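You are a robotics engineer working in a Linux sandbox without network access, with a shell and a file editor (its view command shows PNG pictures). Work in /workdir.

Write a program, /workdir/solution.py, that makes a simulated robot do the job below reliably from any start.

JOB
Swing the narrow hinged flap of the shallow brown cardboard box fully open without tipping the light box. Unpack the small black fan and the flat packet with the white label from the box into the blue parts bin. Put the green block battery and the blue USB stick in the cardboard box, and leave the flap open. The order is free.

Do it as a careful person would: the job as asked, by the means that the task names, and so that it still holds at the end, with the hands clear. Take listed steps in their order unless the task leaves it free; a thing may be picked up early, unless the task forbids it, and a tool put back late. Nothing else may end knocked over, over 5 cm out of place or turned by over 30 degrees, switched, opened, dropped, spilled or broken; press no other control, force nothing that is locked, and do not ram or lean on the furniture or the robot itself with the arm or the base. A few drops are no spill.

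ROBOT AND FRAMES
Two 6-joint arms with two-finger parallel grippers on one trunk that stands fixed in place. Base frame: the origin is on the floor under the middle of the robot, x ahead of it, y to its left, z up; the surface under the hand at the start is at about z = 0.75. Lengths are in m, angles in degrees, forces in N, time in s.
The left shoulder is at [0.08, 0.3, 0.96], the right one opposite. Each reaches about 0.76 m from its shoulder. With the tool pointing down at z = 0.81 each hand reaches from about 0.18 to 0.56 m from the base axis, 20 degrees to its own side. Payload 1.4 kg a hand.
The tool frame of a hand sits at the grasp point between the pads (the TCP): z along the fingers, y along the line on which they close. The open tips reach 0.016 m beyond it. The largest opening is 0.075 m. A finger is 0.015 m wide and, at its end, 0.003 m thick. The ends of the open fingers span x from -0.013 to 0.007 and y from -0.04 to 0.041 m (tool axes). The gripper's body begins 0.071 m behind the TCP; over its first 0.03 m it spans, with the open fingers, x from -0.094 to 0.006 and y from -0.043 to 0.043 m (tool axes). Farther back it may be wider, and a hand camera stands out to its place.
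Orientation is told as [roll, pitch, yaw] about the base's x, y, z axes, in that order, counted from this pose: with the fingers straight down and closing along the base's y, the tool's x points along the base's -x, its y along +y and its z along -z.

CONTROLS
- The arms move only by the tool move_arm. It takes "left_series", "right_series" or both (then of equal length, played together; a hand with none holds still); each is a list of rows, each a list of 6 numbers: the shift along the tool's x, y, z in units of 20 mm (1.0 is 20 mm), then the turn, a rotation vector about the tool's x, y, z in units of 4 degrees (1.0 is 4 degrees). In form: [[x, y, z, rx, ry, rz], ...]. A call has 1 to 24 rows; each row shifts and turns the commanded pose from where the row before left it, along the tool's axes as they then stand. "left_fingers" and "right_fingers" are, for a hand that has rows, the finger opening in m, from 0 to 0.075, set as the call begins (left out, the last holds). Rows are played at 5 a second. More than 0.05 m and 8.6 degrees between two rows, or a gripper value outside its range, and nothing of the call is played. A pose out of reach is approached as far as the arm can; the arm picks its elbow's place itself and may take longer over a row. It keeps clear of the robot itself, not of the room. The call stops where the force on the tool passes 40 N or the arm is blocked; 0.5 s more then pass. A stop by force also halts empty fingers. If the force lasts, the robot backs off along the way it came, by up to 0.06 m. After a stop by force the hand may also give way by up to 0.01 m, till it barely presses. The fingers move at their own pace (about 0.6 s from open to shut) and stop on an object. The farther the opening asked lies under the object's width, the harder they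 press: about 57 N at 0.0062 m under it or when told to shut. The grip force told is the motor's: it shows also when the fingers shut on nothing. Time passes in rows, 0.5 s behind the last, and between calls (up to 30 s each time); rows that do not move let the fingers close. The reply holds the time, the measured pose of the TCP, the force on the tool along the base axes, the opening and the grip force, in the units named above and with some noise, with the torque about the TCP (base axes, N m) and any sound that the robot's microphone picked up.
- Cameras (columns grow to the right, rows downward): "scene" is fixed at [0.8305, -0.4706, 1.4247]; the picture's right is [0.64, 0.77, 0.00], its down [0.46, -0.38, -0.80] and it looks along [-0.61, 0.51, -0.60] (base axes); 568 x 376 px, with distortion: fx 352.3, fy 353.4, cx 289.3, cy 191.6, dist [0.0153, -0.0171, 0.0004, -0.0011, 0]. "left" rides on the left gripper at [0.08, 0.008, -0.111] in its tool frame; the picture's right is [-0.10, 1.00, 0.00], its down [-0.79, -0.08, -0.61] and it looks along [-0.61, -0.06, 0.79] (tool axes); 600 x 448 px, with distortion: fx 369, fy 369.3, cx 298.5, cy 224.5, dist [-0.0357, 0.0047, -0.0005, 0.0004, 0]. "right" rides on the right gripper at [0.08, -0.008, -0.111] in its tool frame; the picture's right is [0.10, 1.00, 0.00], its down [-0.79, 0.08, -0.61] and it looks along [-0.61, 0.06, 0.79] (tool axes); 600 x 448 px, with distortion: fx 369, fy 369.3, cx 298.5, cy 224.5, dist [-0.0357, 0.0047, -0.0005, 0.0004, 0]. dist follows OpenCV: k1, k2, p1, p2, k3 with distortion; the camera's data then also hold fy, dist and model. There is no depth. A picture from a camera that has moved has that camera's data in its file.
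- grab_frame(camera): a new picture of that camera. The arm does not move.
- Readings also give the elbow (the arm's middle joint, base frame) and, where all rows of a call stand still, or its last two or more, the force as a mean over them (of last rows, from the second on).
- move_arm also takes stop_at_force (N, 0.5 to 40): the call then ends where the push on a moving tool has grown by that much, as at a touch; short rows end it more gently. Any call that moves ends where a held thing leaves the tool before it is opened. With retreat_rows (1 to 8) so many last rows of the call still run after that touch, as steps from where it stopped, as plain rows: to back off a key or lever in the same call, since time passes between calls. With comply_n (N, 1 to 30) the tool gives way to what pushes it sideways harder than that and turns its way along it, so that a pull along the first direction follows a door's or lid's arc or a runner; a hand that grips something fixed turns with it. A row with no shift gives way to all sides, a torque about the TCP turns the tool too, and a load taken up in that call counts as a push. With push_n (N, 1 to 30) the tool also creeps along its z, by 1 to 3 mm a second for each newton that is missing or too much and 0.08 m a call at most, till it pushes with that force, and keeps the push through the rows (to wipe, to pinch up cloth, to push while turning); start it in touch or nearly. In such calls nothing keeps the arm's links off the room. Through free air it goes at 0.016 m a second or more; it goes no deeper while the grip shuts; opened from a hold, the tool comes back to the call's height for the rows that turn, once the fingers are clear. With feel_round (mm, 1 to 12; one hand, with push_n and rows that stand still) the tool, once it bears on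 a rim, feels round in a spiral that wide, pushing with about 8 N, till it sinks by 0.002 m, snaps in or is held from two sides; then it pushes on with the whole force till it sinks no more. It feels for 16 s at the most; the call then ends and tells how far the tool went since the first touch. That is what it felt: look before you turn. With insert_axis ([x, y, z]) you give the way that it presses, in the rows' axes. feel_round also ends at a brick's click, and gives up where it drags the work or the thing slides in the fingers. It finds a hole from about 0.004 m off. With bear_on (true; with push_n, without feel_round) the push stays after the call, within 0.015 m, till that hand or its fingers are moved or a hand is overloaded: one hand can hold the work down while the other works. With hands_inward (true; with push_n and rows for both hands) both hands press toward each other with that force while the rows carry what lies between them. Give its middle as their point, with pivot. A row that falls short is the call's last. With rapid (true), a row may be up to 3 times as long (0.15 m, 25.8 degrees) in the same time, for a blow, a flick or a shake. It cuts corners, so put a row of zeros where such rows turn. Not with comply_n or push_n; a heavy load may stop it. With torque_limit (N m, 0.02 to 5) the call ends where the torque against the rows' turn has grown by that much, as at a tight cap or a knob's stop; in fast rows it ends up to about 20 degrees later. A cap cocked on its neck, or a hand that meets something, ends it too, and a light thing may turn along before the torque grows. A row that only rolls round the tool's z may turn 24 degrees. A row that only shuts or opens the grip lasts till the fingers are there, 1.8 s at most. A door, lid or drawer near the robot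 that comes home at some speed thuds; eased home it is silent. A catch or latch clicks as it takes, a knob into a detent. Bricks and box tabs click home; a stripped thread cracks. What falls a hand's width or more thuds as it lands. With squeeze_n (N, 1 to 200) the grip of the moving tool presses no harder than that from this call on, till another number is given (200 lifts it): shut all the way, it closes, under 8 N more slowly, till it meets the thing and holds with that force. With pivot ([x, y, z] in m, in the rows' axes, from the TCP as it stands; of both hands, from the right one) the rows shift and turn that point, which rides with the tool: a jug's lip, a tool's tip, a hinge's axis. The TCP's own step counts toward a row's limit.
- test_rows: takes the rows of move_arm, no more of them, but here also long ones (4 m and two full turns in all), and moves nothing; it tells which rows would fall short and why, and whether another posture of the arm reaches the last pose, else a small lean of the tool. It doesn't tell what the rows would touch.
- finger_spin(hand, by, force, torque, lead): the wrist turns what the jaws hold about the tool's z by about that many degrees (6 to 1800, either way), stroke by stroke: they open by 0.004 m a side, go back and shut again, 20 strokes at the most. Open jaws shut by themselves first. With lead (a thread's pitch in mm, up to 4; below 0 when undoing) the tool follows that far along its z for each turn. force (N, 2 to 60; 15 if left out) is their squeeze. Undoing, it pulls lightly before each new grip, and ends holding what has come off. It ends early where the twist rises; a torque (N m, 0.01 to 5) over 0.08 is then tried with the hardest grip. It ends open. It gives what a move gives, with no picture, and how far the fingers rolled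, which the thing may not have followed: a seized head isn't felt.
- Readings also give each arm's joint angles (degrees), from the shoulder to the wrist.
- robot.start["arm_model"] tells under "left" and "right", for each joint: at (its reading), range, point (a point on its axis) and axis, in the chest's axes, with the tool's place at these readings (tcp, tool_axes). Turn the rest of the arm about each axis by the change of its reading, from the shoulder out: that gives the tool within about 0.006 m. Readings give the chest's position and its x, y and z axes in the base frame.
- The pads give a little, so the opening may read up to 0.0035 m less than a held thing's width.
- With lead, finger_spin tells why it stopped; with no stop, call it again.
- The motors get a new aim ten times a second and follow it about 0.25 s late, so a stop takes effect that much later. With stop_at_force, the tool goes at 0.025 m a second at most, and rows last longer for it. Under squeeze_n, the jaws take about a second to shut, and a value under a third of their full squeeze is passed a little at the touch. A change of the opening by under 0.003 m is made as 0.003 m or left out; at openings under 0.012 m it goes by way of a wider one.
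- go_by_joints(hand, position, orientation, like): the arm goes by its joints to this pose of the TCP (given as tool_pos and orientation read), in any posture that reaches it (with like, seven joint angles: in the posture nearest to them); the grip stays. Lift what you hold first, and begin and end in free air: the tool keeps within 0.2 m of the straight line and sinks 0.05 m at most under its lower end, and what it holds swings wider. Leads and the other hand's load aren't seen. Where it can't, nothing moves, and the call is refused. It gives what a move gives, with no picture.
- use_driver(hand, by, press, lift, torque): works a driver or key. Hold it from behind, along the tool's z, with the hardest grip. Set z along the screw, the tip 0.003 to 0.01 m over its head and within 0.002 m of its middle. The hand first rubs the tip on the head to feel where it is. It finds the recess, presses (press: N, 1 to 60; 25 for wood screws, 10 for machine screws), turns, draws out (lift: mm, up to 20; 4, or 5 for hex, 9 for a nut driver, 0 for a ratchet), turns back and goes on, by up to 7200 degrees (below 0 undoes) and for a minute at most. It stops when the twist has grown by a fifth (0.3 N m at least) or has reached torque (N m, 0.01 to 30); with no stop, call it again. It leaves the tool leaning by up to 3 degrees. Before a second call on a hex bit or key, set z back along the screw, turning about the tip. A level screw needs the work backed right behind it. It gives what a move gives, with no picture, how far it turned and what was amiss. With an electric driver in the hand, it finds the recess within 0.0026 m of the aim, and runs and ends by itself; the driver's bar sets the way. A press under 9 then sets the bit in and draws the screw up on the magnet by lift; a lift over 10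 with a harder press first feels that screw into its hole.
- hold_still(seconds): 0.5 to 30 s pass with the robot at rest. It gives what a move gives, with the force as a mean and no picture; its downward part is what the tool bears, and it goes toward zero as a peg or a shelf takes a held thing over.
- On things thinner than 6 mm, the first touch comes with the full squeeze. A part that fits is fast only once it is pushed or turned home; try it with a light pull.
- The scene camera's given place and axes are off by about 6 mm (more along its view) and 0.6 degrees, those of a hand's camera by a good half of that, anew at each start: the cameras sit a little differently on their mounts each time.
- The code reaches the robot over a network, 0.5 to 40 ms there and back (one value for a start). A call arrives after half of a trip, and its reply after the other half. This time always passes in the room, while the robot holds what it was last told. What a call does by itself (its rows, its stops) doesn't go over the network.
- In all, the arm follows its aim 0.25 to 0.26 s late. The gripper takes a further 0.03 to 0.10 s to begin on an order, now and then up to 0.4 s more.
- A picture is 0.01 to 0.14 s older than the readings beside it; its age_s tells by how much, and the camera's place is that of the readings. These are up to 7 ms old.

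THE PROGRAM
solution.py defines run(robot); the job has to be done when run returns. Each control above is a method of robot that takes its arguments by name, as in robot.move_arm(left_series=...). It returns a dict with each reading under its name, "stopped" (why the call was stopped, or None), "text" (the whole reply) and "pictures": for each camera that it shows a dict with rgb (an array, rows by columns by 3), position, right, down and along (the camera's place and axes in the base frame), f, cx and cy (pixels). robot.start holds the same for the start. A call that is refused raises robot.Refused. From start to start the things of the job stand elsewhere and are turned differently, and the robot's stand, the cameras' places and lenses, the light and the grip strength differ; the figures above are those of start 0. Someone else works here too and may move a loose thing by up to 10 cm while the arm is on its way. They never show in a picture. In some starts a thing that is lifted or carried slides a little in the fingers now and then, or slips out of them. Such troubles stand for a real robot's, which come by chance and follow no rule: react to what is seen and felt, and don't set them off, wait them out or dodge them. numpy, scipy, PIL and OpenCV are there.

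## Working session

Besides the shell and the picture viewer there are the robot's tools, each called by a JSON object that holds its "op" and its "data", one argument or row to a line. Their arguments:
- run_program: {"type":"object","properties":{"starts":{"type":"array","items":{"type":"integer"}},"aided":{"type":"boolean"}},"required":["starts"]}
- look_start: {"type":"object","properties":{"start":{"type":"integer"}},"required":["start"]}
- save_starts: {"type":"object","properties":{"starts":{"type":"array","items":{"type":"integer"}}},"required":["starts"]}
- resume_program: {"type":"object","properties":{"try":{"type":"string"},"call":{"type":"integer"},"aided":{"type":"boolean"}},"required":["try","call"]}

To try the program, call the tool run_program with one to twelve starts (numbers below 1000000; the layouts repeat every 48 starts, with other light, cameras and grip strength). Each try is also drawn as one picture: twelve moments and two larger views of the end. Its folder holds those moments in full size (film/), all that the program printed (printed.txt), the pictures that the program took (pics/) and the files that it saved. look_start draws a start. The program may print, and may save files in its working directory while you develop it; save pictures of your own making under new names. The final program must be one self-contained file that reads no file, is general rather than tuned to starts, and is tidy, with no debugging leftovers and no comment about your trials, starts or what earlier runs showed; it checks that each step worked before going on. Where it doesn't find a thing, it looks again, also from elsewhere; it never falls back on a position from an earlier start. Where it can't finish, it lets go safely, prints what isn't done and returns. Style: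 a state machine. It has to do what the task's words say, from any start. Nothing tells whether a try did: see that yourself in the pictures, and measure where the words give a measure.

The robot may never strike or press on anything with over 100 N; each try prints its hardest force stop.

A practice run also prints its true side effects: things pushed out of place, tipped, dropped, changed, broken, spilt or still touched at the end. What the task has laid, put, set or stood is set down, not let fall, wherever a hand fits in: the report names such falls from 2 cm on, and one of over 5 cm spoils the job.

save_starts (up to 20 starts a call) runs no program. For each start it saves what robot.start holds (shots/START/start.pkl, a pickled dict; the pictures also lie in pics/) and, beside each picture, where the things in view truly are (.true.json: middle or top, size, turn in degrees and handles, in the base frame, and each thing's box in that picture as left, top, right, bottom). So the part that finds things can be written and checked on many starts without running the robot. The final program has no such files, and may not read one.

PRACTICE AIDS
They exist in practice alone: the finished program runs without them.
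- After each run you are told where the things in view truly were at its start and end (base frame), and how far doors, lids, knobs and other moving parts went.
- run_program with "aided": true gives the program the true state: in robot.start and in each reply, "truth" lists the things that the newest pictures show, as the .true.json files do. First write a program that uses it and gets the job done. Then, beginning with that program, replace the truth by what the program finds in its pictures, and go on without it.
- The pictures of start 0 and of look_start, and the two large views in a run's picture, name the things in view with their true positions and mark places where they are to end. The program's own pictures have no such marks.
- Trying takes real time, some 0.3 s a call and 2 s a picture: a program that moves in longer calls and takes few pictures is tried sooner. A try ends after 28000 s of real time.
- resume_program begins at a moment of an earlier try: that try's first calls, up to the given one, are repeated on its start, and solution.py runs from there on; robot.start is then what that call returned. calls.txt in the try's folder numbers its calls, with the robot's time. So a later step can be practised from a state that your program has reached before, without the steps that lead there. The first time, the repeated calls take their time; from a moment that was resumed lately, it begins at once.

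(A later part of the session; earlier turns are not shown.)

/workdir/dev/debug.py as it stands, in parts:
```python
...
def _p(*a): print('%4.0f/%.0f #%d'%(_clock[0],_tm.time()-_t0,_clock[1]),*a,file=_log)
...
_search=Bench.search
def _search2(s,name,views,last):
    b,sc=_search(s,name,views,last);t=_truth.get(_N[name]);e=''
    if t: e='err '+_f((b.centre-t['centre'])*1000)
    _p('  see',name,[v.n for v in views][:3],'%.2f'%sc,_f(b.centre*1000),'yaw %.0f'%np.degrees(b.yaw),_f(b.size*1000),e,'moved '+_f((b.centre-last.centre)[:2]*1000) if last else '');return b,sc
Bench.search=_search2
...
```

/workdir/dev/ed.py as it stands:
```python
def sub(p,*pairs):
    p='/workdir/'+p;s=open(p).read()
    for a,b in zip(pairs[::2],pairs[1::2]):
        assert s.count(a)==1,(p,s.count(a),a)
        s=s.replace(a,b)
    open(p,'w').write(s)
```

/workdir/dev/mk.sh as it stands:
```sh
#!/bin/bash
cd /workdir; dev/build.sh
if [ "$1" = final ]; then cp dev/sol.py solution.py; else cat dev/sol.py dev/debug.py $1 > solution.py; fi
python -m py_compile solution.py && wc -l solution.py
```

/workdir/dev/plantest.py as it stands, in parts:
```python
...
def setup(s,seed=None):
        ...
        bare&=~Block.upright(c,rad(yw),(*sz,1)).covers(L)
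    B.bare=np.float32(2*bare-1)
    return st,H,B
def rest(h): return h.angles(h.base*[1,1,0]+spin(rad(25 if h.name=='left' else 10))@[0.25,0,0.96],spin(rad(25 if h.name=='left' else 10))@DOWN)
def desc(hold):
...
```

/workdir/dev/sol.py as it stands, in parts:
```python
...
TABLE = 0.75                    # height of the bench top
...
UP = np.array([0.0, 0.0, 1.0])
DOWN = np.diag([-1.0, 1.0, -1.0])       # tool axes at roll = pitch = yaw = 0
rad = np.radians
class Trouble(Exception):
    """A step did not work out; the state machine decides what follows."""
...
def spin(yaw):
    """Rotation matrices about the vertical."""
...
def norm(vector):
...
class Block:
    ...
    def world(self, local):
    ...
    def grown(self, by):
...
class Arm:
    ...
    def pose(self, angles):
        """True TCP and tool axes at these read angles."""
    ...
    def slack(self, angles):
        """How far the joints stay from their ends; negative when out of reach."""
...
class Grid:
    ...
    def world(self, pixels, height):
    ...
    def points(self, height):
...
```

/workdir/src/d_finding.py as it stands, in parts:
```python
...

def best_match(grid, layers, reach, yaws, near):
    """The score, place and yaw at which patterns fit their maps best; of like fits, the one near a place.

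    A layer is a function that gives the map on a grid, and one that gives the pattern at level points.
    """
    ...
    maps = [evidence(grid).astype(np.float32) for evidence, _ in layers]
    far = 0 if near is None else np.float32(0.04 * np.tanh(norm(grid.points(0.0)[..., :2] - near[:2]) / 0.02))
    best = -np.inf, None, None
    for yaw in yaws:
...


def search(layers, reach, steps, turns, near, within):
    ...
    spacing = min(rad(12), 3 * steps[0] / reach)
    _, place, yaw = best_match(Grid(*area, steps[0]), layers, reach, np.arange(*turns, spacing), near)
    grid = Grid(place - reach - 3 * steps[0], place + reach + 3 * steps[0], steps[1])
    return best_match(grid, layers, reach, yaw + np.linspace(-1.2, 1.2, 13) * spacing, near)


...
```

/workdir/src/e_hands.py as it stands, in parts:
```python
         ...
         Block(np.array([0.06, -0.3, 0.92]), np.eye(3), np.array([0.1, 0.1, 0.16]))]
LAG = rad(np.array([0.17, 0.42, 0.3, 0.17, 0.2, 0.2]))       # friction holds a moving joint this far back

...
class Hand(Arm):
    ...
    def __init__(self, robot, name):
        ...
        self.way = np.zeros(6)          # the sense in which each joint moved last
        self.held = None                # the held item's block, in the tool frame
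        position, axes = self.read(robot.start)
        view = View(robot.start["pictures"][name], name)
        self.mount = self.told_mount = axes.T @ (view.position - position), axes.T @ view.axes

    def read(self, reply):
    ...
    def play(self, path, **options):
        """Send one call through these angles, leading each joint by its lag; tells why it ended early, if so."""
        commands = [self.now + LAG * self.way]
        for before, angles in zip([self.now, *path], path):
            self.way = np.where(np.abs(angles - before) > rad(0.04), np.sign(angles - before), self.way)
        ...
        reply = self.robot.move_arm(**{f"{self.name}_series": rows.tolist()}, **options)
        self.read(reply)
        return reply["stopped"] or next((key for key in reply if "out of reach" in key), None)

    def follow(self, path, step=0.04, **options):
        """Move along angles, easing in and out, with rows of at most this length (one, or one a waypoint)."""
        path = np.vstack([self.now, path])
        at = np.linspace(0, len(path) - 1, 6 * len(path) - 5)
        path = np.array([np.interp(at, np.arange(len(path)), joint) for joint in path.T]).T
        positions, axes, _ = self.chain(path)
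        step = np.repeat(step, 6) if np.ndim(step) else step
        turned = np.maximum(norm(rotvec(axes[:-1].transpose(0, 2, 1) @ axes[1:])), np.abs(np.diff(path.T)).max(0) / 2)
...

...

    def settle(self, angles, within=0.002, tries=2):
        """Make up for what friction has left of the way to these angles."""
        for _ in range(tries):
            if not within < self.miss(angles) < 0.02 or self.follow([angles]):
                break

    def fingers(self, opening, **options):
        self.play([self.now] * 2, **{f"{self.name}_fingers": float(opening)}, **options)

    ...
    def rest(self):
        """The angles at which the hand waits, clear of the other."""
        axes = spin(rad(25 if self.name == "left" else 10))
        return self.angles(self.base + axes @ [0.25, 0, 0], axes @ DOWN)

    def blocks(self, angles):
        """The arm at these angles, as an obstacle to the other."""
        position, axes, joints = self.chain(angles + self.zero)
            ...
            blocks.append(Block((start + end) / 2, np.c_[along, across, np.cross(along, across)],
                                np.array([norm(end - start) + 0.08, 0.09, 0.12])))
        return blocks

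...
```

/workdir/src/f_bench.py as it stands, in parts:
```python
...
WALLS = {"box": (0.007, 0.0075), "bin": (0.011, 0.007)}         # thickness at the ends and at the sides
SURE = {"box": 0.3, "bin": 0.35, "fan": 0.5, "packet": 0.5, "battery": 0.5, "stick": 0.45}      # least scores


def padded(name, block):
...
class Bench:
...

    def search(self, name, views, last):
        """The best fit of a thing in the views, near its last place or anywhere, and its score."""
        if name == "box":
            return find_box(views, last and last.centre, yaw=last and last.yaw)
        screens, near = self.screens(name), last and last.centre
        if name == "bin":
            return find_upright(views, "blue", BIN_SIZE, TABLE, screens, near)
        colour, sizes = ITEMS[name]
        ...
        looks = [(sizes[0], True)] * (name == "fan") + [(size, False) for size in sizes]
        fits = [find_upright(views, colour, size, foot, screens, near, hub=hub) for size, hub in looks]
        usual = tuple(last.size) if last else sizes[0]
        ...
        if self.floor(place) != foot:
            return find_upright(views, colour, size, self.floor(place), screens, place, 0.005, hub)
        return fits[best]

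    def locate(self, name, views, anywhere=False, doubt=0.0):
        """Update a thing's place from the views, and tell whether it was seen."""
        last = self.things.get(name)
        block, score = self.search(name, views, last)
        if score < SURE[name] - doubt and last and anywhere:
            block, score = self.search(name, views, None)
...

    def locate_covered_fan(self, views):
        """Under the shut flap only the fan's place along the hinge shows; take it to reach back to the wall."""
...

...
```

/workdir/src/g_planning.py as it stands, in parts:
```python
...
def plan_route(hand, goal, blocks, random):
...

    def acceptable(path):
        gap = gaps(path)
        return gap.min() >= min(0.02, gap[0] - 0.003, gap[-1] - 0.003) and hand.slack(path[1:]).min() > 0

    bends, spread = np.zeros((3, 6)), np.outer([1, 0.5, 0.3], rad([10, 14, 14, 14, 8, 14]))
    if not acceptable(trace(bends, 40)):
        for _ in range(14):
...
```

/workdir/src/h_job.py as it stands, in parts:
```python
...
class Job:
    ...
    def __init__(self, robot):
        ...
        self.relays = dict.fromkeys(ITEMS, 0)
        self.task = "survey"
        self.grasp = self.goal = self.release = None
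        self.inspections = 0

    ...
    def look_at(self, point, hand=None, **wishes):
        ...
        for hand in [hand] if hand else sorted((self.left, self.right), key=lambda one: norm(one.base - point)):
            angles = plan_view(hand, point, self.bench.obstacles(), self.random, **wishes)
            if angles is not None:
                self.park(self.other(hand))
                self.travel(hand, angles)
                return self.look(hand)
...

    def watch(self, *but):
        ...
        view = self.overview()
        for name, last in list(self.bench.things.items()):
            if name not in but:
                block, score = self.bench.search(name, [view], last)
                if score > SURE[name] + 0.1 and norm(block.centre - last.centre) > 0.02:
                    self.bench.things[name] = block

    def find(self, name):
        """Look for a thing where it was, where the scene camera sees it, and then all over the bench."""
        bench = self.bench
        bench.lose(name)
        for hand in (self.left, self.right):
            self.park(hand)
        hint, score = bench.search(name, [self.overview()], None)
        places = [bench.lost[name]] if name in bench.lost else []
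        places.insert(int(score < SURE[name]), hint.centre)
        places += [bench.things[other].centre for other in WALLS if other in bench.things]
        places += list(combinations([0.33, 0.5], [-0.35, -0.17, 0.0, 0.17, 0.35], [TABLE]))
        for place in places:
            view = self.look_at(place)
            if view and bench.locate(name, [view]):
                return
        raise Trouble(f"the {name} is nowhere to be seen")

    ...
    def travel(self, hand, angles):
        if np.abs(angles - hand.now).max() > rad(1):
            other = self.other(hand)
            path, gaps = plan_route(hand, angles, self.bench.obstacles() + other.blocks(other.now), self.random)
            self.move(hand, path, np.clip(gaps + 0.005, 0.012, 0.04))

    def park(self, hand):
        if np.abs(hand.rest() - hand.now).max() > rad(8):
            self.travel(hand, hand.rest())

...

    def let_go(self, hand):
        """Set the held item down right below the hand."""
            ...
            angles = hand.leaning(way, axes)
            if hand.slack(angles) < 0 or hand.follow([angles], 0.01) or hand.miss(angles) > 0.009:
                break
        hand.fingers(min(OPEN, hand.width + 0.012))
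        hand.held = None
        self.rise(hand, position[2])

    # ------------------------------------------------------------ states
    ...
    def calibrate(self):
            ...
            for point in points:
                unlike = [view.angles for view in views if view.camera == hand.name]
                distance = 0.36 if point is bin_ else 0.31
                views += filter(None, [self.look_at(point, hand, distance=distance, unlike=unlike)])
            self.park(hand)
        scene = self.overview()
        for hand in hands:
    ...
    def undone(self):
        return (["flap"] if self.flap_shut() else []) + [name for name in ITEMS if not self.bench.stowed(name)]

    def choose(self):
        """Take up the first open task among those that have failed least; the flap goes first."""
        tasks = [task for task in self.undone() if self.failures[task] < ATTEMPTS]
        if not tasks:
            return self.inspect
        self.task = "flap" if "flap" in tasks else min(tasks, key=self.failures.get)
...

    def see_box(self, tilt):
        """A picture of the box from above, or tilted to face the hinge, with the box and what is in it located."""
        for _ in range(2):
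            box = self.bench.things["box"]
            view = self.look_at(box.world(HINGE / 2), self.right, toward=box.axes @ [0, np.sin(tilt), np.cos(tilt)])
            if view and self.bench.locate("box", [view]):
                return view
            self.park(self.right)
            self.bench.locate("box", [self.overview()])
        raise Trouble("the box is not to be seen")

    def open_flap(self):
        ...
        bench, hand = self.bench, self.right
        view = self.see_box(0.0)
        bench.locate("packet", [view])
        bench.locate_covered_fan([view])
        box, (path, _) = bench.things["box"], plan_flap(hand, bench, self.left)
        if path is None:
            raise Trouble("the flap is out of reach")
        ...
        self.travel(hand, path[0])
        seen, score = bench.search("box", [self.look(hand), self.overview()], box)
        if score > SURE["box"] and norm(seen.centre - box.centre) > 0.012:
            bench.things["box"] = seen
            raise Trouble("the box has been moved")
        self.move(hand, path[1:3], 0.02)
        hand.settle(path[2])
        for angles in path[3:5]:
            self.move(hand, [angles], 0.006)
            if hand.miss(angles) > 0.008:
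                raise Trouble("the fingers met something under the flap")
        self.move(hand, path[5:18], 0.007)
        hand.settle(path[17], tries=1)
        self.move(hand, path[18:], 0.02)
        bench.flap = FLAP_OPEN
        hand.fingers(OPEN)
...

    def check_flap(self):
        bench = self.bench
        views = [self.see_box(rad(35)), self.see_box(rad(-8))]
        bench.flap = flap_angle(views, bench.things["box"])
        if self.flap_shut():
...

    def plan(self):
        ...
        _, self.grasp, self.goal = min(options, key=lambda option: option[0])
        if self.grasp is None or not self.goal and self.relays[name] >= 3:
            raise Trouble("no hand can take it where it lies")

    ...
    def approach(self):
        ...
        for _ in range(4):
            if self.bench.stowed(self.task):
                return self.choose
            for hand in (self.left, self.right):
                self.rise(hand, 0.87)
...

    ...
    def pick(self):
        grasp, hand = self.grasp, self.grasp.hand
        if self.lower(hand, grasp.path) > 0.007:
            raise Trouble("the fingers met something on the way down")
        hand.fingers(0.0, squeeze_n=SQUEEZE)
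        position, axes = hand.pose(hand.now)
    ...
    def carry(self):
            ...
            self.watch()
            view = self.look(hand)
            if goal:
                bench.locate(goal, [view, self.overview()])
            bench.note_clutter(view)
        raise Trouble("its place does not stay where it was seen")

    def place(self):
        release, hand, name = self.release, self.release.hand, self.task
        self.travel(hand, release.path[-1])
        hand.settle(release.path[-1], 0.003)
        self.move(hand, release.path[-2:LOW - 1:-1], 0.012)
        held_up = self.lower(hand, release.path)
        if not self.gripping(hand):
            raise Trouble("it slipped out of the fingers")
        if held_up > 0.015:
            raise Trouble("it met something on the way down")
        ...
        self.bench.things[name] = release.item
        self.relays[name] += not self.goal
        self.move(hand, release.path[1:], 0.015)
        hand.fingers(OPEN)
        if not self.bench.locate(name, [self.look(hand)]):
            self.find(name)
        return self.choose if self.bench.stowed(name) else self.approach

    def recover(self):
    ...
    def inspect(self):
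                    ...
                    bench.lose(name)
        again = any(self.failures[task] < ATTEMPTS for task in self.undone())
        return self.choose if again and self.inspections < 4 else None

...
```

```bash
cd /workdir && sed -n '398,600p' runs/015_start4/log.txt | grep -E 'TROUBLE|!!|  plan |release|#[0-9]+ [A-Z]|see bin|play l' | cut -c1-150 | head -70
```

```text
 556/777 #226 APPROACH battery
 556/777 #226 PLAN battery
 556/778 #226   plan right -> box cost 1.0 lean 0 roll 2 open 44 cpu 1.1
 561/787 #229   see bin [75] 0.42 [392 261 812] yaw 107 [235 148 125] err [13 -4 0] moved [2 1]
 568/802 #232 PICK battery
 578/816 #236 CARRY battery
 581/823 #238   see bin [78] 0.82 [389 260 812] yaw 106 [235 148 125] err [10 -5 0] moved [-1 0]
 588/842 #242   see bin [81] 0.55 [392 260 812] yaw 107 [235 148 125] err [13 -5 0] moved [2 0]
 588/854 #244   release cost 0.2 [421 -93 776]
 588/854 #244 PLACE battery
 608/880 #253 APPROACH packet
 608/880 #253 PLAN packet
 608/883 #253   plan left -> bin cost 2.8 lean 10 roll 107 open 71 cpu 2.6
 616/892 #255     play l 2 [288 406 961] miss [-0.2 -0.1 -0.1] w70.6 F [-0 -0 -1] {'left_fingers': 0.071}
 620/897 #256     play l 19 [410 215 930] miss [-1.2 -0.8 1.0] w70.6 F [-4 2 -2] 
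 624/902 #257     play l 19 [313 -100 877] miss [0.1 -0.3 0.0] w70.6 F [-1 4 -1] 
 624/905 #258   see bin [85] 0.84 [389 260 812] yaw 106 [235 148 125] err [10 -5 0] moved [-1 0]
 632/918 #260     play l 8 [324 -98 811] miss [-0.3 -0.0 2.8] w70.6 F [0 -1 1] {'left_fingers': np.float64(0.071)}
 632/920 #261 PICK packet
 635/924 #262     play l 6 [327 -97 808] miss [0.5 -0.1 -0.0] w70.6 F [-1 -1 3] 
 637/926 #263     play l 7 [328 -96 779] miss [-0.2 0.6 -1.5] w70.6 F [0 -2 1] 
 639/928 #264     play l 6 [329 -97 771] miss [0.6 -0.2 2.4] w70.6 F [1 -4 3] 
 641/931 #265     play l 6 [329 -97 771] miss [0.5 -0.1 2.2] w70.6 F [-2 1 4] 
 643/933 #266     play l 2 [330 -98 770] miss [0.7 -1.1 -0.3] w44.3 F [-2 5 4] {'left_fingers': 0.0, 'squeeze_n': 30}
 644/936 #267    !! None {'left hand out of reach, approached as far as the arm can': 'row 6 (row 6: the arm would meet the other arm; short by 0.006 
 644/936 #267     play l 12 [320 -95 818] miss [6.3 4.1 -58.9] w44.3 F [2 -4 -3] 
 644/936 #267 TROUBLE the left hand was stopped: left hand out of reach, approached as far as the arm can
 644/936 #267 RECOVER packet
 646/939 #269    !! None {'left hand out of reach, approached as far as the arm can': 'row 1 (row 1: the arm would meet the other arm; short by 0.006 
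 646/939 #269     play l 12 [320 -95 818] miss [-0.0 -0.1 -111.6] w44.3 F [0 0 -2] 
 646/939 #269 CARRY packet
 650/946 #270     play l 17 [410 101 873] miss [-2.6 0.4 0.2] w44.3 F [5 -6 -1] 
 654/952 #271     play l 17 [373 317 923] miss [1.5 0.1 0.4] w44.3 F [4 -1 -0] 
 654/954 #272   see bin [88] 0.23 [378 336 812] yaw 103 [235 148 125] err [17 -5 0] moved [-12 76]
 654/963 #274   see bin [89, 90] 0.36 [372 336 812] yaw 107 [235 148 125] err [11 -5 0] moved [-18 76]
 660/967 #275     play l 6 [352 392 922] miss [-1.9 -1.5 -0.8] w44.3 F [4 -1 1] 
 660/969 #276   see bin [91] 0.45 [371 336 812] yaw 106 [235 148 125] err [10 -5 0] moved [-1 0]
 660/976 #278   see bin [92, 93] 0.64 [371 337 812] yaw 106 [235 148 125] err [10 -4 0] moved [-1 1]
 660/976 #278   release cost 0.2 [355 395 760]
 660/976 #278 PLACE packet
 666/980 #279     play l 6 [354 395 923] miss [-0.7 0.2 0.5] w44.3 F [1 -0 -1] 
 669/984 #280     play l 14 [356 395 813] miss [1.1 0.5 0.9] w44.3 F [0 1 1] 
 671/986 #281     play l 7 [354 395 785] miss [-0.5 0.1 0.6] w44.3 F [-1 0 1] 
 673/988 #282     play l 6 [355 396 773] miss [0.0 0.7 0.3] w44.3 F [0 -0 2] 
 674/989 #283     play l 2 [353 396 771] miss [-1.1 -0.0 -1.6] w56.2 F [-2 -1 2] {'left_fingers': 0.056}
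 677/993 #284     play l 15 [356 395 922] miss [1.2 -0.4 -0.7] w56.2 F [3 0 -2] 
 678/995 #285     play l 2 [356 394 922] miss [0.3 -0.4 0.7] w74.9 F [1 1 -1] {'left_fingers': 0.075}
 678/996 #286 APPROACH fan
 678/996 #286 PLAN fan
 678/1000 #286   plan right -> None cost 5.9 lean 4 roll 22 open 51 cpu 4.1
 687/1008 #287     play l 19 [286 406 961] miss [-0.1 0.6 1.3] w74.9 F [1 1 -1] 
 692/1015 #290   see bin [95] 0.57 [376 328 812] yaw 108 [235 148 125] err [15 -13 0] moved [4 -10]
 699/1029 #293 PICK fan
 709/1042 #297 TROUBLE the fingers missed it
 709/1042 #297 RECOVER fan
 715/1048 #300 APPROACH battery
 715/1048 #300 PLAN battery
 715/1049 #300   plan right -> box cost 1.0 lean 0 roll -53 open 44 cpu 1.6
 722/1058 #303   see bin [98] 0.65 [376 330 812] yaw 109 [235 148 125] err [15 -11 0] moved [4 -8]
 730/1074 #306 PICK battery
 742/1087 #311 CARRY battery
 746/1096 #313   see bin [101] 0.78 [374 328 812] yaw 107 [235 148 125] err [13 -13 0] moved [2 -10]
 753/1111 #317   see bin [104] 0.49 [378 328 812] yaw 109 [235 148 125] err [17 -13 0] moved [6 -10]
 753/1119 #319   release cost 0.2 [423 -80 776]
 753/1119 #319 PLACE battery
 772/1140 #328 APPROACH fan
 772/1140 #328 PLAN fan
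 772/1144 #328   plan left -> bin cost 11.4 lean 24 roll -48 open 51 cpu 4.1
```

View /workdir/runs/015_start4/film.png

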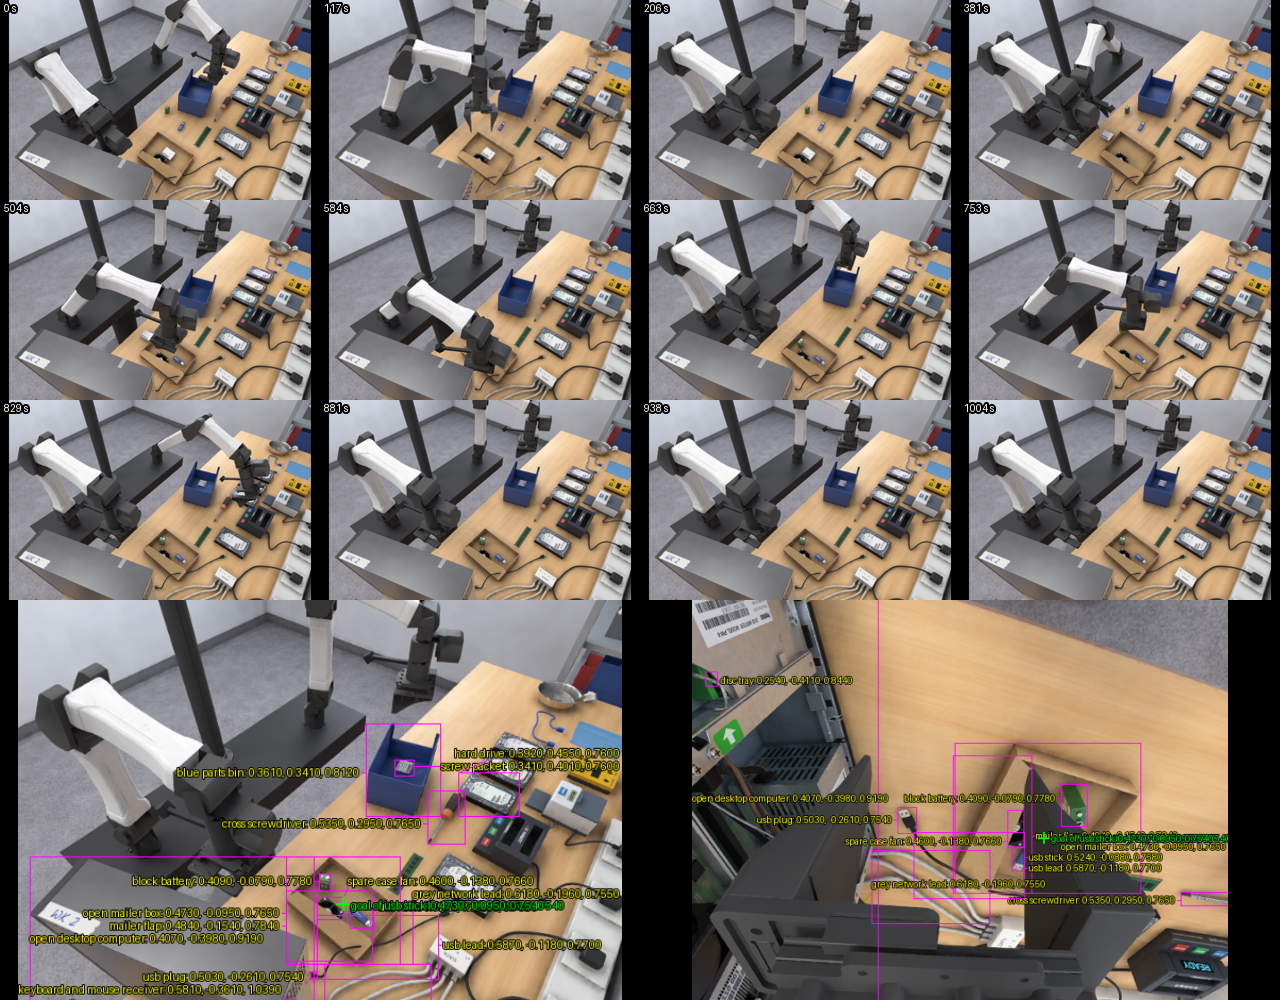

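```bash
cd /workdir && cp -r src src_bak_1130 && cat > /tmp/e1.py <<'E'
import sys;sys.path.insert(0,'dev')
from ed import sub
sub('src/e_hands.py',
'LAG = rad(np.array([0.17, 0.42, 0.3, 0.17, 0.2, 0.2]))       # friction holds a moving joint this far back',
'LAG = rad(np.array([0.2, 0.62, 0.35, 0.2, 0.28, 0.28]))     # friction holds a moving joint this far back',
'''        self.held = None                # the held item's block, in the tool frame
        position, axes = self.read(robot.start)
''','''        self.held = None                # the held item's block, in the tool frame
        self.heading = rad(30 if name == "left" else 0)         # the way it points while it waits
        position, axes = self.read(robot.start)
        self.aim = self.now             # where the motors have been told to bring it
''',
'''        commands = [self.now + LAG * self.way]
        for before, angles in zip([self.now, *path], path):''','''        commands = [self.aim + LAG * self.way]
        for before, angles in zip([self.aim, *path], path):''',
'''        self.read(reply)
        return reply["stopped"] or next((key for key in reply if "out of reach" in key), None)
''','''        self.read(reply)
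        stopped = reply["stopped"] or next((key for key in reply if "out of reach" in key), None)
        self.aim = self.now if stopped else path[-1]
        self.way *= not reply["stopped"]
        return stopped

    def anchor(self):
        """In free air: let the next move make up for what sag and friction have left of the last."""
        self.aim = self.now
''',
'''        path = np.vstack([self.now, path])
''','''        path = np.vstack([self.aim, path])
''',
'''    def settle(self, angles, within=0.002, tries=2):
        """Make up for what friction has left of the way to these angles."""
        for _ in range(tries):
            if not within < self.miss(angles) < 0.02 or self.follow([angles]):
                break

    def fingers(self, opening, **options):
        self.play([self.now] * 2,''','''    def above(self, angles):
        return self.pose(self.now)[0][2] - self.pose(angles)[0][2]

    def fingers(self, opening, **options):
        self.play([self.aim] * 2,''',
'''        axes = spin(rad(25 if self.name == "left" else 10))
''','''        axes = spin(self.heading)
''',
'''    def blocks(self, angles):
        """The arm at these angles, as an obstacle to the other."""''','''    def blocks(self, angles, margin=0.025):
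        """The arm at these angles, as an obstacle to the other."""''',
'''                                np.array([norm(end - start) + 0.08, 0.09, 0.12])))
        return blocks''','''                                np.array([norm(end - start) + 0.08, 0.09, 0.12])))
        return [block.grown(margin) for block in blocks]''')

sub('src/g_planning.py',
'''    def acceptable(path):
        gap = gaps(path)
        return gap.min() >= min(0.02, gap[0] - 0.003, gap[-1] - 0.003) and hand.slack(path[1:]).min() > 0

    bends, spread = np.zeros((3, 6)), np.outer([1, 0.5, 0.3], rad([10, 14, 14, 14, 8, 14]))
    if not acceptable(trace(bends, 40)):''','''    def clear(path, least, slope):
        """Whether the path keeps this gap, but for tight ends that it leaves at this slope."""
        gap = gaps(path)
        gone = np.r_[0, np.cumsum(norm(np.diff(hand.pose(path)[0], axis=0)))]
        from_ends = np.minimum(gap[0] + slope * gone, gap[-1] + slope * (gone[-1] - gone)) - 0.006
        return (gap >= np.minimum(least, from_ends)).all() and hand.slack(path[3:]).min() > -rad(1)

    bends, spread = np.zeros((3, 6)), np.outer([1, 0.5, 0.3], rad([10, 14, 14, 14, 8, 14]))
    if not clear(trace(bends, 40), 0.02, 0.3):''',
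'''    gap = gaps(path)
    if gap.min() < min(0.005, gap[0] - 0.005, gap[-1] - 0.005) or hand.slack(path[3:]).min() < -rad(1):
        raise Trouble(f"no free way for the {hand.name} hand")
    return path[1:], gap[1:]''','''    if not clear(path, 0.006, 0.1):
        raise Trouble(f"no free way for the {hand.name} hand")
    return path[1:], gaps(path[1:])''')

sub('src/d_finding.py',
'''def best_match(grid, layers, reach, yaws, near):
    """The score, place and yaw at which patterns fit their maps best; of like fits, the one near a place.
''','''def best_match(grid, layers, reach, yaws, near, within):
    """The score, place and yaw at which patterns fit their maps best; if asked, within reach of a place.
''',
'''    far = 0 if near is None else np.float32(0.04 * np.tanh(norm(grid.points(0.0)[..., :2] - near[:2]) / 0.02))
''','''    away = 0.0 if near is None else norm(grid.points(0.0)[..., :2] - near[:2])
    far = np.float32(0.04 * np.tanh(away / 0.02) + (away > within))
''',
'np.arange(*turns, spacing), near)','np.arange(*turns, spacing), near, within)',
'13) * spacing, near)','13) * spacing, near, within)')

sub('src/f_bench.py',
'''    def search(self, name, views, last):
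        """The best fit of a thing in the views, near its last place or anywhere, and its score."""
        if name == "box":
            return find_box(views, last and last.centre, yaw=last and last.yaw)
        screens, near = self.screens(name), last and last.centre
        if name == "bin":
            return find_upright(views, "blue", BIN_SIZE, TABLE, screens, near)''',
'''    def search(self, name, views, last, within=0.115):
        """The best fit of a thing in the views, near its last place or anywhere, and its score."""
        screens, near = self.screens(name), last and last.centre
        if name == "box":
            return find_box(views, near, within, last and last.yaw)
        if name == "bin":
            return find_upright(views, "blue", BIN_SIZE, TABLE, screens, near, within)''',
'screens, near, hub=hub) for','screens, near, within, hub) for',
'''    def locate_covered_fan(self, views):''','''    def notice_move(self, name, views):
        """Update a thing's place only if it is clearly no longer there, and tell whether so."""
        last = self.things[name]
        block, score = self.search(name, views, last)
        moved = (score > SURE[name] and norm(block.centre - last.centre) > 0.015
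                 and score > self.search(name, views, last, 0.008)[1] + 0.2)
        if moved:
            self.things[name] = block
        return moved

    def locate_covered_fan(self, views):''')
E
python /tmp/e1.py && grep -n "settle\|\.now" src/h_job.py | head -40
```

```text
53:            for block in hand.blocks(hand.now):
107:        if np.abs(angles - hand.now).max() > rad(1):
109:            path, gaps = plan_route(hand, angles, self.bench.obstacles() + other.blocks(other.now), self.random)
113:        if np.abs(hand.rest() - hand.now).max() > rad(8):
118:        position, axes = hand.pose(hand.now)
126:        hand.settle(path[LOW], 0.003)
132:            hand.settle(path[0], tries=1)
137:        position, axes = hand.pose(hand.now)
249:        hand.settle(path[2])
255:        hand.settle(path[17], tries=1)
328:        position, axes = hand.pose(hand.now)
360:        hand.settle(release.path[-1], 0.003)
383:                self.bench.lost[self.task] = np.array([*hand.pose(hand.now)[0][:2], TABLE])
```

```bash
cd /workdir && cat > /tmp/e2.py <<'E'
import sys;sys.path.insert(0,'dev')
from ed import sub
sub('src/f_bench.py',
'screens, place, 0.005, hub)','screens, place, 0.008, hub)',
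'''    def locate(self, name, views, anywhere=False, doubt=0.0):
        """Update a thing's place from the views, and tell whether it was seen."""
        last = self.things.get(name)
        block, score = self.search(name, views, last)
        if score < SURE[name] - doubt and last and anywhere:''','''    def refit(self, name, views):
        """Search from the last place, where a move has to fit clearly better than staying put."""
        last = self.things.get(name)
        block, score = self.search(name, views, last)
        if last and norm(block.centre - last.centre) > MOVED:
            stay = self.search(name, views, last, 0.01)
            if score < max(stay[1] + 0.15, SURE[name] + 0.05):
                return stay
        return block, score

    def locate(self, name, views, anywhere=False, doubt=0.0):
        """Update a thing's place from the views, and tell whether it was seen."""
        block, score = self.refit(name, views)
        if score < SURE[name] - doubt and name in self.things and anywhere:''',
'''        last = self.things[name]
        block, score = self.search(name, views, last)
        moved = (score > SURE[name] and norm(block.centre - last.centre) > 0.015
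                 and score > self.search(name, views, last, 0.008)[1] + 0.2)
''','''        block, score = self.refit(name, views)
        moved = score > SURE[name] and norm(block.centre - self.things[name].centre) > MOVED
''',
'''# least scores
''','''# least scores
MOVED = 0.015                   # less than this may be the error of a view
''')

sub('src/h_job.py',
'''        self.task = "survey"
''','''        self.dropped = set()            # items that fell, and have not been set down since
        self.task = "survey"
''',
'hand.blocks(hand.now):\n                view.usable','hand.blocks(hand.now, margin=0):\n                view.usable',
'''            angles = plan_view(hand, point, self.bench.obstacles(), self.random, **wishes)
            if angles is not None:
                self.park(self.other(hand))
''','''            other = self.other(hand)
            angles = plan_view(hand, point, self.bench.obstacles() + other.blocks(other.rest()), self.random, **wishes)
            if angles is not None:
                self.park(other)
''',
'''        for name, last in list(self.bench.things.items()):
            if name not in but:
                block, score = self.bench.search(name, [view], last)
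                if score > SURE[name] + 0.1 and norm(block.centre - last.centre) > 0.02:
                    self.bench.things[name] = block
''','''        for name in set(self.bench.things) - set(but):
            self.bench.notice_move(name, [view])
''',
'''            self.move(hand, path, np.clip(gaps + 0.005, 0.012, 0.04))
''','''            self.move(hand, path, np.clip(gaps + 0.005, 0.012, 0.04))
            if hand.miss(angles) > 0.025:
                raise Trouble(f"the {hand.name} hand was held up on its way")
        hand.anchor()
''',
'''        hand.settle(path[LOW], 0.003)
        for steps in (path[LOW - 1:0:-1], path[:1]):
            self.move(hand, steps, 0.01)
            if hand.miss(steps[-1]) > 0.009:
                break
        else:
            hand.settle(path[0], tries=1)
        return hand.miss(path[0])
''','''        hand.anchor()
        self.move(hand, path[LOW:0:-1], 0.008)
        if hand.above(path[1]) < 0.009:
            self.move(hand, path[:1], 0.003)
        return hand.above(path[0])
''',
'hand.follow([angles], 0.01) or hand.miss(angles) > 0.009:','hand.follow([angles], 0.005) or hand.above(angles) > 0.009:',
'''        bench = self.bench
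        self.rise(self.left, 0.95)
        view = self.overview()
        bench.locate("packet", [view])
        packet = bench.things.pop("packet", None)
        box, score = find_box([view], packet and packet.centre, 0.08)
        if score < 0.25:
            box, score = max((box, score), find_box([view]), key=lambda fit: fit[1])
        if score < 0.2:
            raise Trouble("the box is not in the scene picture")
        bench.things["box"] = box
        bench.mark_backdrop()
        bench.locate("bin", [view], doubt=0.1)
''','''        bench = self.bench
        self.rise(self.left, 0.95)
        views = [self.overview()]
        if self.failures["survey"]:
            across = self.left.pose(self.left.rest())[0] * [1.4, -0.25, 0] + TABLE * UP
            views += filter(None, [self.look(self.right), self.look_at(across, self.left, distance=0.45)])
        box, score = max((bench.search_box(view) for view in views), key=lambda fit: fit[1])
        if score < 0.2:
            raise Trouble("the box is not to be seen")
        bench.things["box"] = box
        bench.mark_backdrop()
        self.right.heading = box.yaw + rad(8)       # alongside the computer
        bench.locate("bin", views[:1], doubt=0.1)
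''',
'''                unlike = [view.angles for view in views if view.camera == hand.name]
                distance = 0.36 if point is bin_ else 0.31
''','''                unlike = [view.angles for view in views if view.camera == hand.name]
                distance = 0.36 if point is bin_ else 0.31
                out = (point - hand.base) * [1, 1, 0]
                point = point - out * max(0, 1 - 0.52 / norm(out))
''',
'''        return (["flap"] if self.flap_shut() else []) + [name for name in ITEMS if not self.bench.stowed(name)]
''','''        return (["flap"] if self.flap_shut() else []) + [name for name in ITEMS if not self.bench.stowed(name)]

    def open_tasks(self):
        """What is still worth trying. An item that fell into its container is taken up and set down, too."""
        tasks = self.undone() + sorted(self.dropped)
        return [task for task in tasks if self.failures[task] < ATTEMPTS and not (task == "fan" and self.flap_shut())]
''',
'''        tasks = [task for task in self.undone() if self.failures[task] < ATTEMPTS]
        if not tasks:''','''        tasks = self.open_tasks()
        if not tasks:''',
'''    def see_box(self, tilt):
        """A picture of the box from above, or tilted to face the hinge, with the box and what is in it located."""
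        for _ in range(2):
            box = self.bench.things["box"]
            view = self.look_at(box.world(HINGE / 2), self.right, toward=box.axes @ [0, np.sin(tilt), np.cos(tilt)])
            if view and self.bench.locate("box", [view]):
                return view
            self.park(self.right)
            self.bench.locate("box", [self.overview()])
        raise Trouble("the box is not to be seen")
''','''    def look_at_flap(self, tilt):
        """A picture of the box from above, tilted by this much to face the hinge."""
        box = self.bench.things["box"]
        return self.look_at(box.world(HINGE / 2), self.right, toward=box.axes @ [0, np.sin(tilt), np.cos(tilt)])

    def see_box(self):
        """A picture from above in which the box has been located."""
        for _ in range(3):
            view = self.look_at_flap(rad(-4))
            if view and self.bench.locate("box", [view]):
                return view
            self.park(self.right)
            self.bench.locate("box", [self.overview()], anywhere=True)
        raise Trouble("the box is not to be seen")
''',
'view = self.see_box(0.0)','view = self.see_box()',
'''        box, (path, _) = bench.things["box"], plan_flap(hand, bench, self.left)
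''','''        path, _ = plan_flap(hand, bench, self.left)
''',
'''        seen, score = bench.search("box", [self.look(hand), self.overview()], box)
        if score > SURE["box"] and norm(seen.centre - box.centre) > 0.012:
            bench.things["box"] = seen
            raise Trouble("the box has been moved")
        self.move(hand, path[1:3], 0.02)
        hand.settle(path[2])
        for angles in path[3:5]:
            self.move(hand, [angles], 0.006)
            if hand.miss(angles) > 0.008:
                raise Trouble("the fingers met something under the flap")
        self.move(hand, path[5:18], 0.007)
        hand.settle(path[17], tries=1)
        self.move(hand, path[18:], 0.02)
''','''        if bench.notice_move("box", [self.look(hand), self.overview()]):
            raise Trouble("the box has been moved")
        self.move(hand, path[1:3], 0.015)
        hand.anchor()
        for steps in (path[2:4], path[4:5]):
            self.move(hand, steps, 0.005)
            if hand.miss(steps[-1]) > 0.009:
                raise Trouble("the fingers met something under the flap")
        self.move(hand, path[5:18], 0.007)
        if hand.above(path[17]) > 0.002:
            self.press(hand, path[17])
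        self.move(hand, path[18:], 0.02)
''',
'''        views = [self.see_box(rad(35)), self.see_box(rad(-8))]
''','''        views = list(filter(None, [self.see_box(), self.look_at_flap(rad(35))]))
''',
'''    def let_go(self, hand):''','''    def press(self, hand, angles):
        """Once more toward these angles, by as much as is still missing."""
        hand.anchor()
        self.move(hand, [angles], 0.003)

    def let_go(self, hand):''',
'''            if self.bench.stowed(self.task):
                return self.choose
''','''            if self.task not in self.open_tasks():
                return self.choose
''',
'''        if self.grasp is None or not self.goal and self.relays[name] >= 3:
''','''        if self.grasp is None or not self.goal and (self.relays[name] >= 3 or self.bench.stowed(name)):
            self.dropped.discard(name)
''',
'''        if self.lower(hand, grasp.path) > 0.007:
            raise Trouble("the fingers met something on the way down")
''','''        if 0.002 < self.lower(hand, grasp.path) < 0.009:
            self.press(hand, grasp.path[0])
        if hand.above(grasp.path[0]) > 0.007:
            raise Trouble("the fingers met something on the way down")
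''',
'''        self.travel(hand, release.path[-1])
        hand.settle(release.path[-1], 0.003)
        self.move(hand, release.path[-2:LOW - 1:-1], 0.012)
''','''        self.travel(hand, release.path[-1])
        self.move(hand, release.path[:LOW - 1:-1], 0.012)
''',
'if held_up > 0.015:','if held_up > 0.018:',
'''        self.relays[name] += not self.goal
''','''        self.relays[name] += not self.goal
        self.dropped.discard(name)
''',
'''        if not self.bench.locate(name, [self.look(hand)]):
            self.find(name)
        return self.choose if self.bench.stowed(name) else self.approach
''','''        view = self.look(hand)
        if self.goal:
            self.bench.notice_move(self.goal, [view, self.overview()])
        if not self.bench.locate(name, [view]):
            self.find(name)
        return self.approach
''',
'''                hand.held = None
            self.rise(hand, 0.93)
''','''                self.dropped.add(self.task)
                hand.held = None
            self.rise(hand, 0.93)
''',
'''        again = any(self.failures[task] < ATTEMPTS for task in self.undone())
        return self.choose if again and self.inspections < 4 else None''','''        return self.choose if self.open_tasks() and self.inspections < 4 else None''')
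sub('src/f_bench.py',
'''    def refit(self, name, views):''','''    def search_box(self, view):
        """The box in one view, where nothing is known yet. It is easiest to find around the packet."""
        packet, score = self.search("packet", [view], None)
        fit = find_box([view], packet.centre, 0.08) if score > SURE["packet"] else (None, 0.0)
        return fit if fit[1] > 0.25 else max(fit, find_box([view]), key=lambda one: one[1])

    def refit(self, name, views):''')
sub('dev/debug.py','def _search2(s,name,views,last):\n    b,sc=_search(s,name,views,last);','def _search2(s,name,views,last,*a):\n    b,sc=_search(s,name,views,last,*a);',
"_p('  see',name,","_p('  stay' if a else '  see',name,")
E
python /tmp/e2.py && dev/mk.sh && cat > /tmp/e3.py <<'E'
import sys;sys.path.insert(0,'dev')
from ed import sub
sub('dev/plantest.py',
"    B.bare=np.float32(2*bare-1)\n","    B.bare=np.float32(2*bare-1);H['right'].heading=box.yaw+rad(8)\n",
"def rest(h): return h.angles(h.base*[1,1,0]+spin(rad(25 if h.name=='left' else 10))@[0.25,0,0.96],spin(rad(25 if h.name=='left' else 10))@DOWN)","def rest(h): return h.rest()")
E
python /tmp/e3.py; export OMP_NUM_THREADS=1; (python dev/plantest.py 3 6 10 13 > /tmp/p1.txt 2>&1 &  python dev/plantest.py 14 21 23 29 47 > /tmp/p2.txt 2>&1; wait); cat /tmp/p1.txt /tmp/p2.txt | cut -c1-220
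```

```text
1780 solution.py
3 l 60>60 r -20>-15 flap 2.7 x0.04 3.7s
    fan direct 14.3 inf r[c9.3 lean16 roll-84]->bin[c5.0 lean10 roll-36] [-0.04  0.  ]; 3.6s
    packet direct inf inf r[c3.0 lean10 roll-69]->None[c6.7 lean10 roll-51] [ 0.34 -0.1 ]; direct inf 10.6 l[c5.5 lean10 roll-54]->bin[c5.2 lean10 roll-6] [0.04 0.02]; 8.7s
    battery direct 1.0 inf r[c1.0 lean0 roll-26]->box[c0.0 lean0 roll9] [0. 0.]; 1.5s
    stick direct 3.0 inf r[c2.7 lean0 roll-17]->box[c0.3 lean0 roll90] [ 0.06 -0.  ]; 0.7s
6 l 60>60 r -9>-5 flap 1.1 x0.05 0.2s
    fan direct 3.3 inf r[c1.0 lean0 roll-78]->bin[c2.3 lean0 roll-16] [-0.06  0.  ]; 1.4s
    packet direct 7.2 inf r[c3.6 lean0 roll-66]->bin[c3.6 lean5 roll75] [0.03 0.03]; 2.2s
    battery direct 1.0 inf r[c1.0 lean0 roll33]->box[c0.0 lean0 roll36] [0. 0.]; 1.4s
    stick direct 3.1 inf r[c2.7 lean0 roll-107]->box[c0.4 lean0 roll-66] [-0.06  0.  ]; 0.8s
10 l 60>60 r -15>-2 flap 2.7 x0.04 2.9s
    fan direct 7.0 inf r[c4.6 lean10 roll-66]->bin[c2.3 lean10 roll-30] [-0.06 -0.  ]; 1.2s
    packet direct 6.5 inf r[c3.6 lean0 roll-62]->bin[c2.9 lean5 roll61] [0.04 0.03]; 1.9s
    battery direct 1.0 inf r[c1.0 lean0 roll-59]->box[c0.0 lean0 roll62] [0. 0.]; 1.3s
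    stick direct 3.9 inf r[c3.5 lean10 roll-38]->box[c0.4 lean10 roll98] [ 0.06 -0.  ]; 0.8s
13 l 60>60 r -10>-8 flap 2.7 x0.04 2.8s
    fan direct 8.3 inf r[c6.1 lean11 roll-68]->bin[c2.3 lean10 roll-101] [ 0.06 -0.  ]; 1.3s
    packet direct 5.5 inf r[c5.0 lean10 roll14]->bin[c0.5 lean10 roll73] [-0.04  0.  ]; 1.8s
    battery direct 1.0 inf r[c1.0 lean0 roll-52]->box[c0.0 lean0 roll9] [0. 0.]; 1.4s
    stick direct 3.0 inf r[c2.7 lean0 roll-31]->box[c0.3 lean0 roll90] [ 0.06 -0.  ]; 0.7s
14 l 60>60 r -11>-1 flap 2.7 x0.04 3.3s
    fan direct 8.0 inf r[c5.8 lean10 roll-66]->bin[c2.3 lean10 roll-92] [-0.06 -0.  ]; 2.1s
    packet direct 5.2 inf r[c5.0 lean10 roll15]->bin[c0.2 lean10 roll80] [0.05 0.  ]; 2.9s
    battery direct 1.5 inf r[c1.5 lean0 roll84]->box[c0.0 lean0 roll11] [0. 0.]; 2.9s
    stick direct 3.8 inf r[c3.5 lean10 roll-34]->box[c0.4 lean10 roll-77] [ 0.06 -0.  ]; 1.2s
21 l 60>60 r -0>4 flap 1.1 x0.05 0.2s
    fan direct 3.3 inf r[c1.0 lean0 roll-84]->bin[c2.3 lean0 roll71] [0.06 0.  ]; 1.7s
    packet direct 4.1 inf r[c3.0 lean10 roll86]->bin[c1.1 lean10 roll-108] [-0.05 -0.  ]; 2.4s
    battery direct 2.1 inf r[c2.1 lean10 roll48]->box[c0.0 lean10 roll34] [0. 0.]; 2.7s
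    stick direct 3.0 inf r[c2.7 lean0 roll-109]->box[c0.4 lean0 roll-71] [-0.06  0.  ]; 1.2s
23 l 60>59 r -3>1 flap 1.1 x0.05 0.2s
    fan direct 3.3 inf r[c1.0 lean0 roll-80]->bin[c2.3 lean0 roll0] [-0.06  0.  ]; 1.7s
    packet direct 9.4 inf r[c3.0 lean10 roll103]->bin[c6.4 lean14 roll-92] [ 0.03 -0.03]; 3.0s
    battery direct 1.5 inf r[c1.5 lean0 roll-91]->box[c0.0 lean0 roll34] [0. 0.]; 2.7s
    stick direct 5.3 inf r[c4.9 lean10 roll-28]->box[c0.4 lean10 roll-82] [ 0.06 -0.  ]; 1.1s
29 l 60>60 r -10>-6 flap 1.1 x0.05 0.2s
    fan direct 3.3 inf r[c1.0 lean0 roll-79]->bin[c2.3 lean0 roll63] [-0.06 -0.  ]; 1.6s
    packet direct 7.4 inf r[c3.6 lean0 roll-67]->bin[c3.8 lean5 roll-31] [ 0.03 -0.03]; 2.8s
    battery direct 1.0 inf r[c1.0 lean0 roll1]->box[c0.0 lean0 roll-71] [0. 0.]; 2.2s
    stick direct 3.0 inf r[c2.7 lean0 roll47]->box[c0.3 lean0 roll-66] [-0.06  0.  ]; 1.1s
47 l 60>60 r -14>-7 flap 2.7 x0.04 3.1s
    fan direct 10.6 inf r[c8.1 lean13 roll-80]->bin[c2.5 lean0 roll-17] [-0.06  0.  ]; 1.8s
    packet direct 8.1 inf r[c3.6 lean0 roll-67]->bin[c4.5 lean10 roll73] [0.03 0.03]; 2.9s
    battery direct 1.0 inf r[c1.0 lean0 roll95]->box[c0.0 lean0 roll7] [0. 0.]; 2.7s
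    stick direct 7.6 inf r[c7.2 lean20 roll-50]->box[c0.4 lean20 roll74] [0.06 0.02]; 1.2s
```

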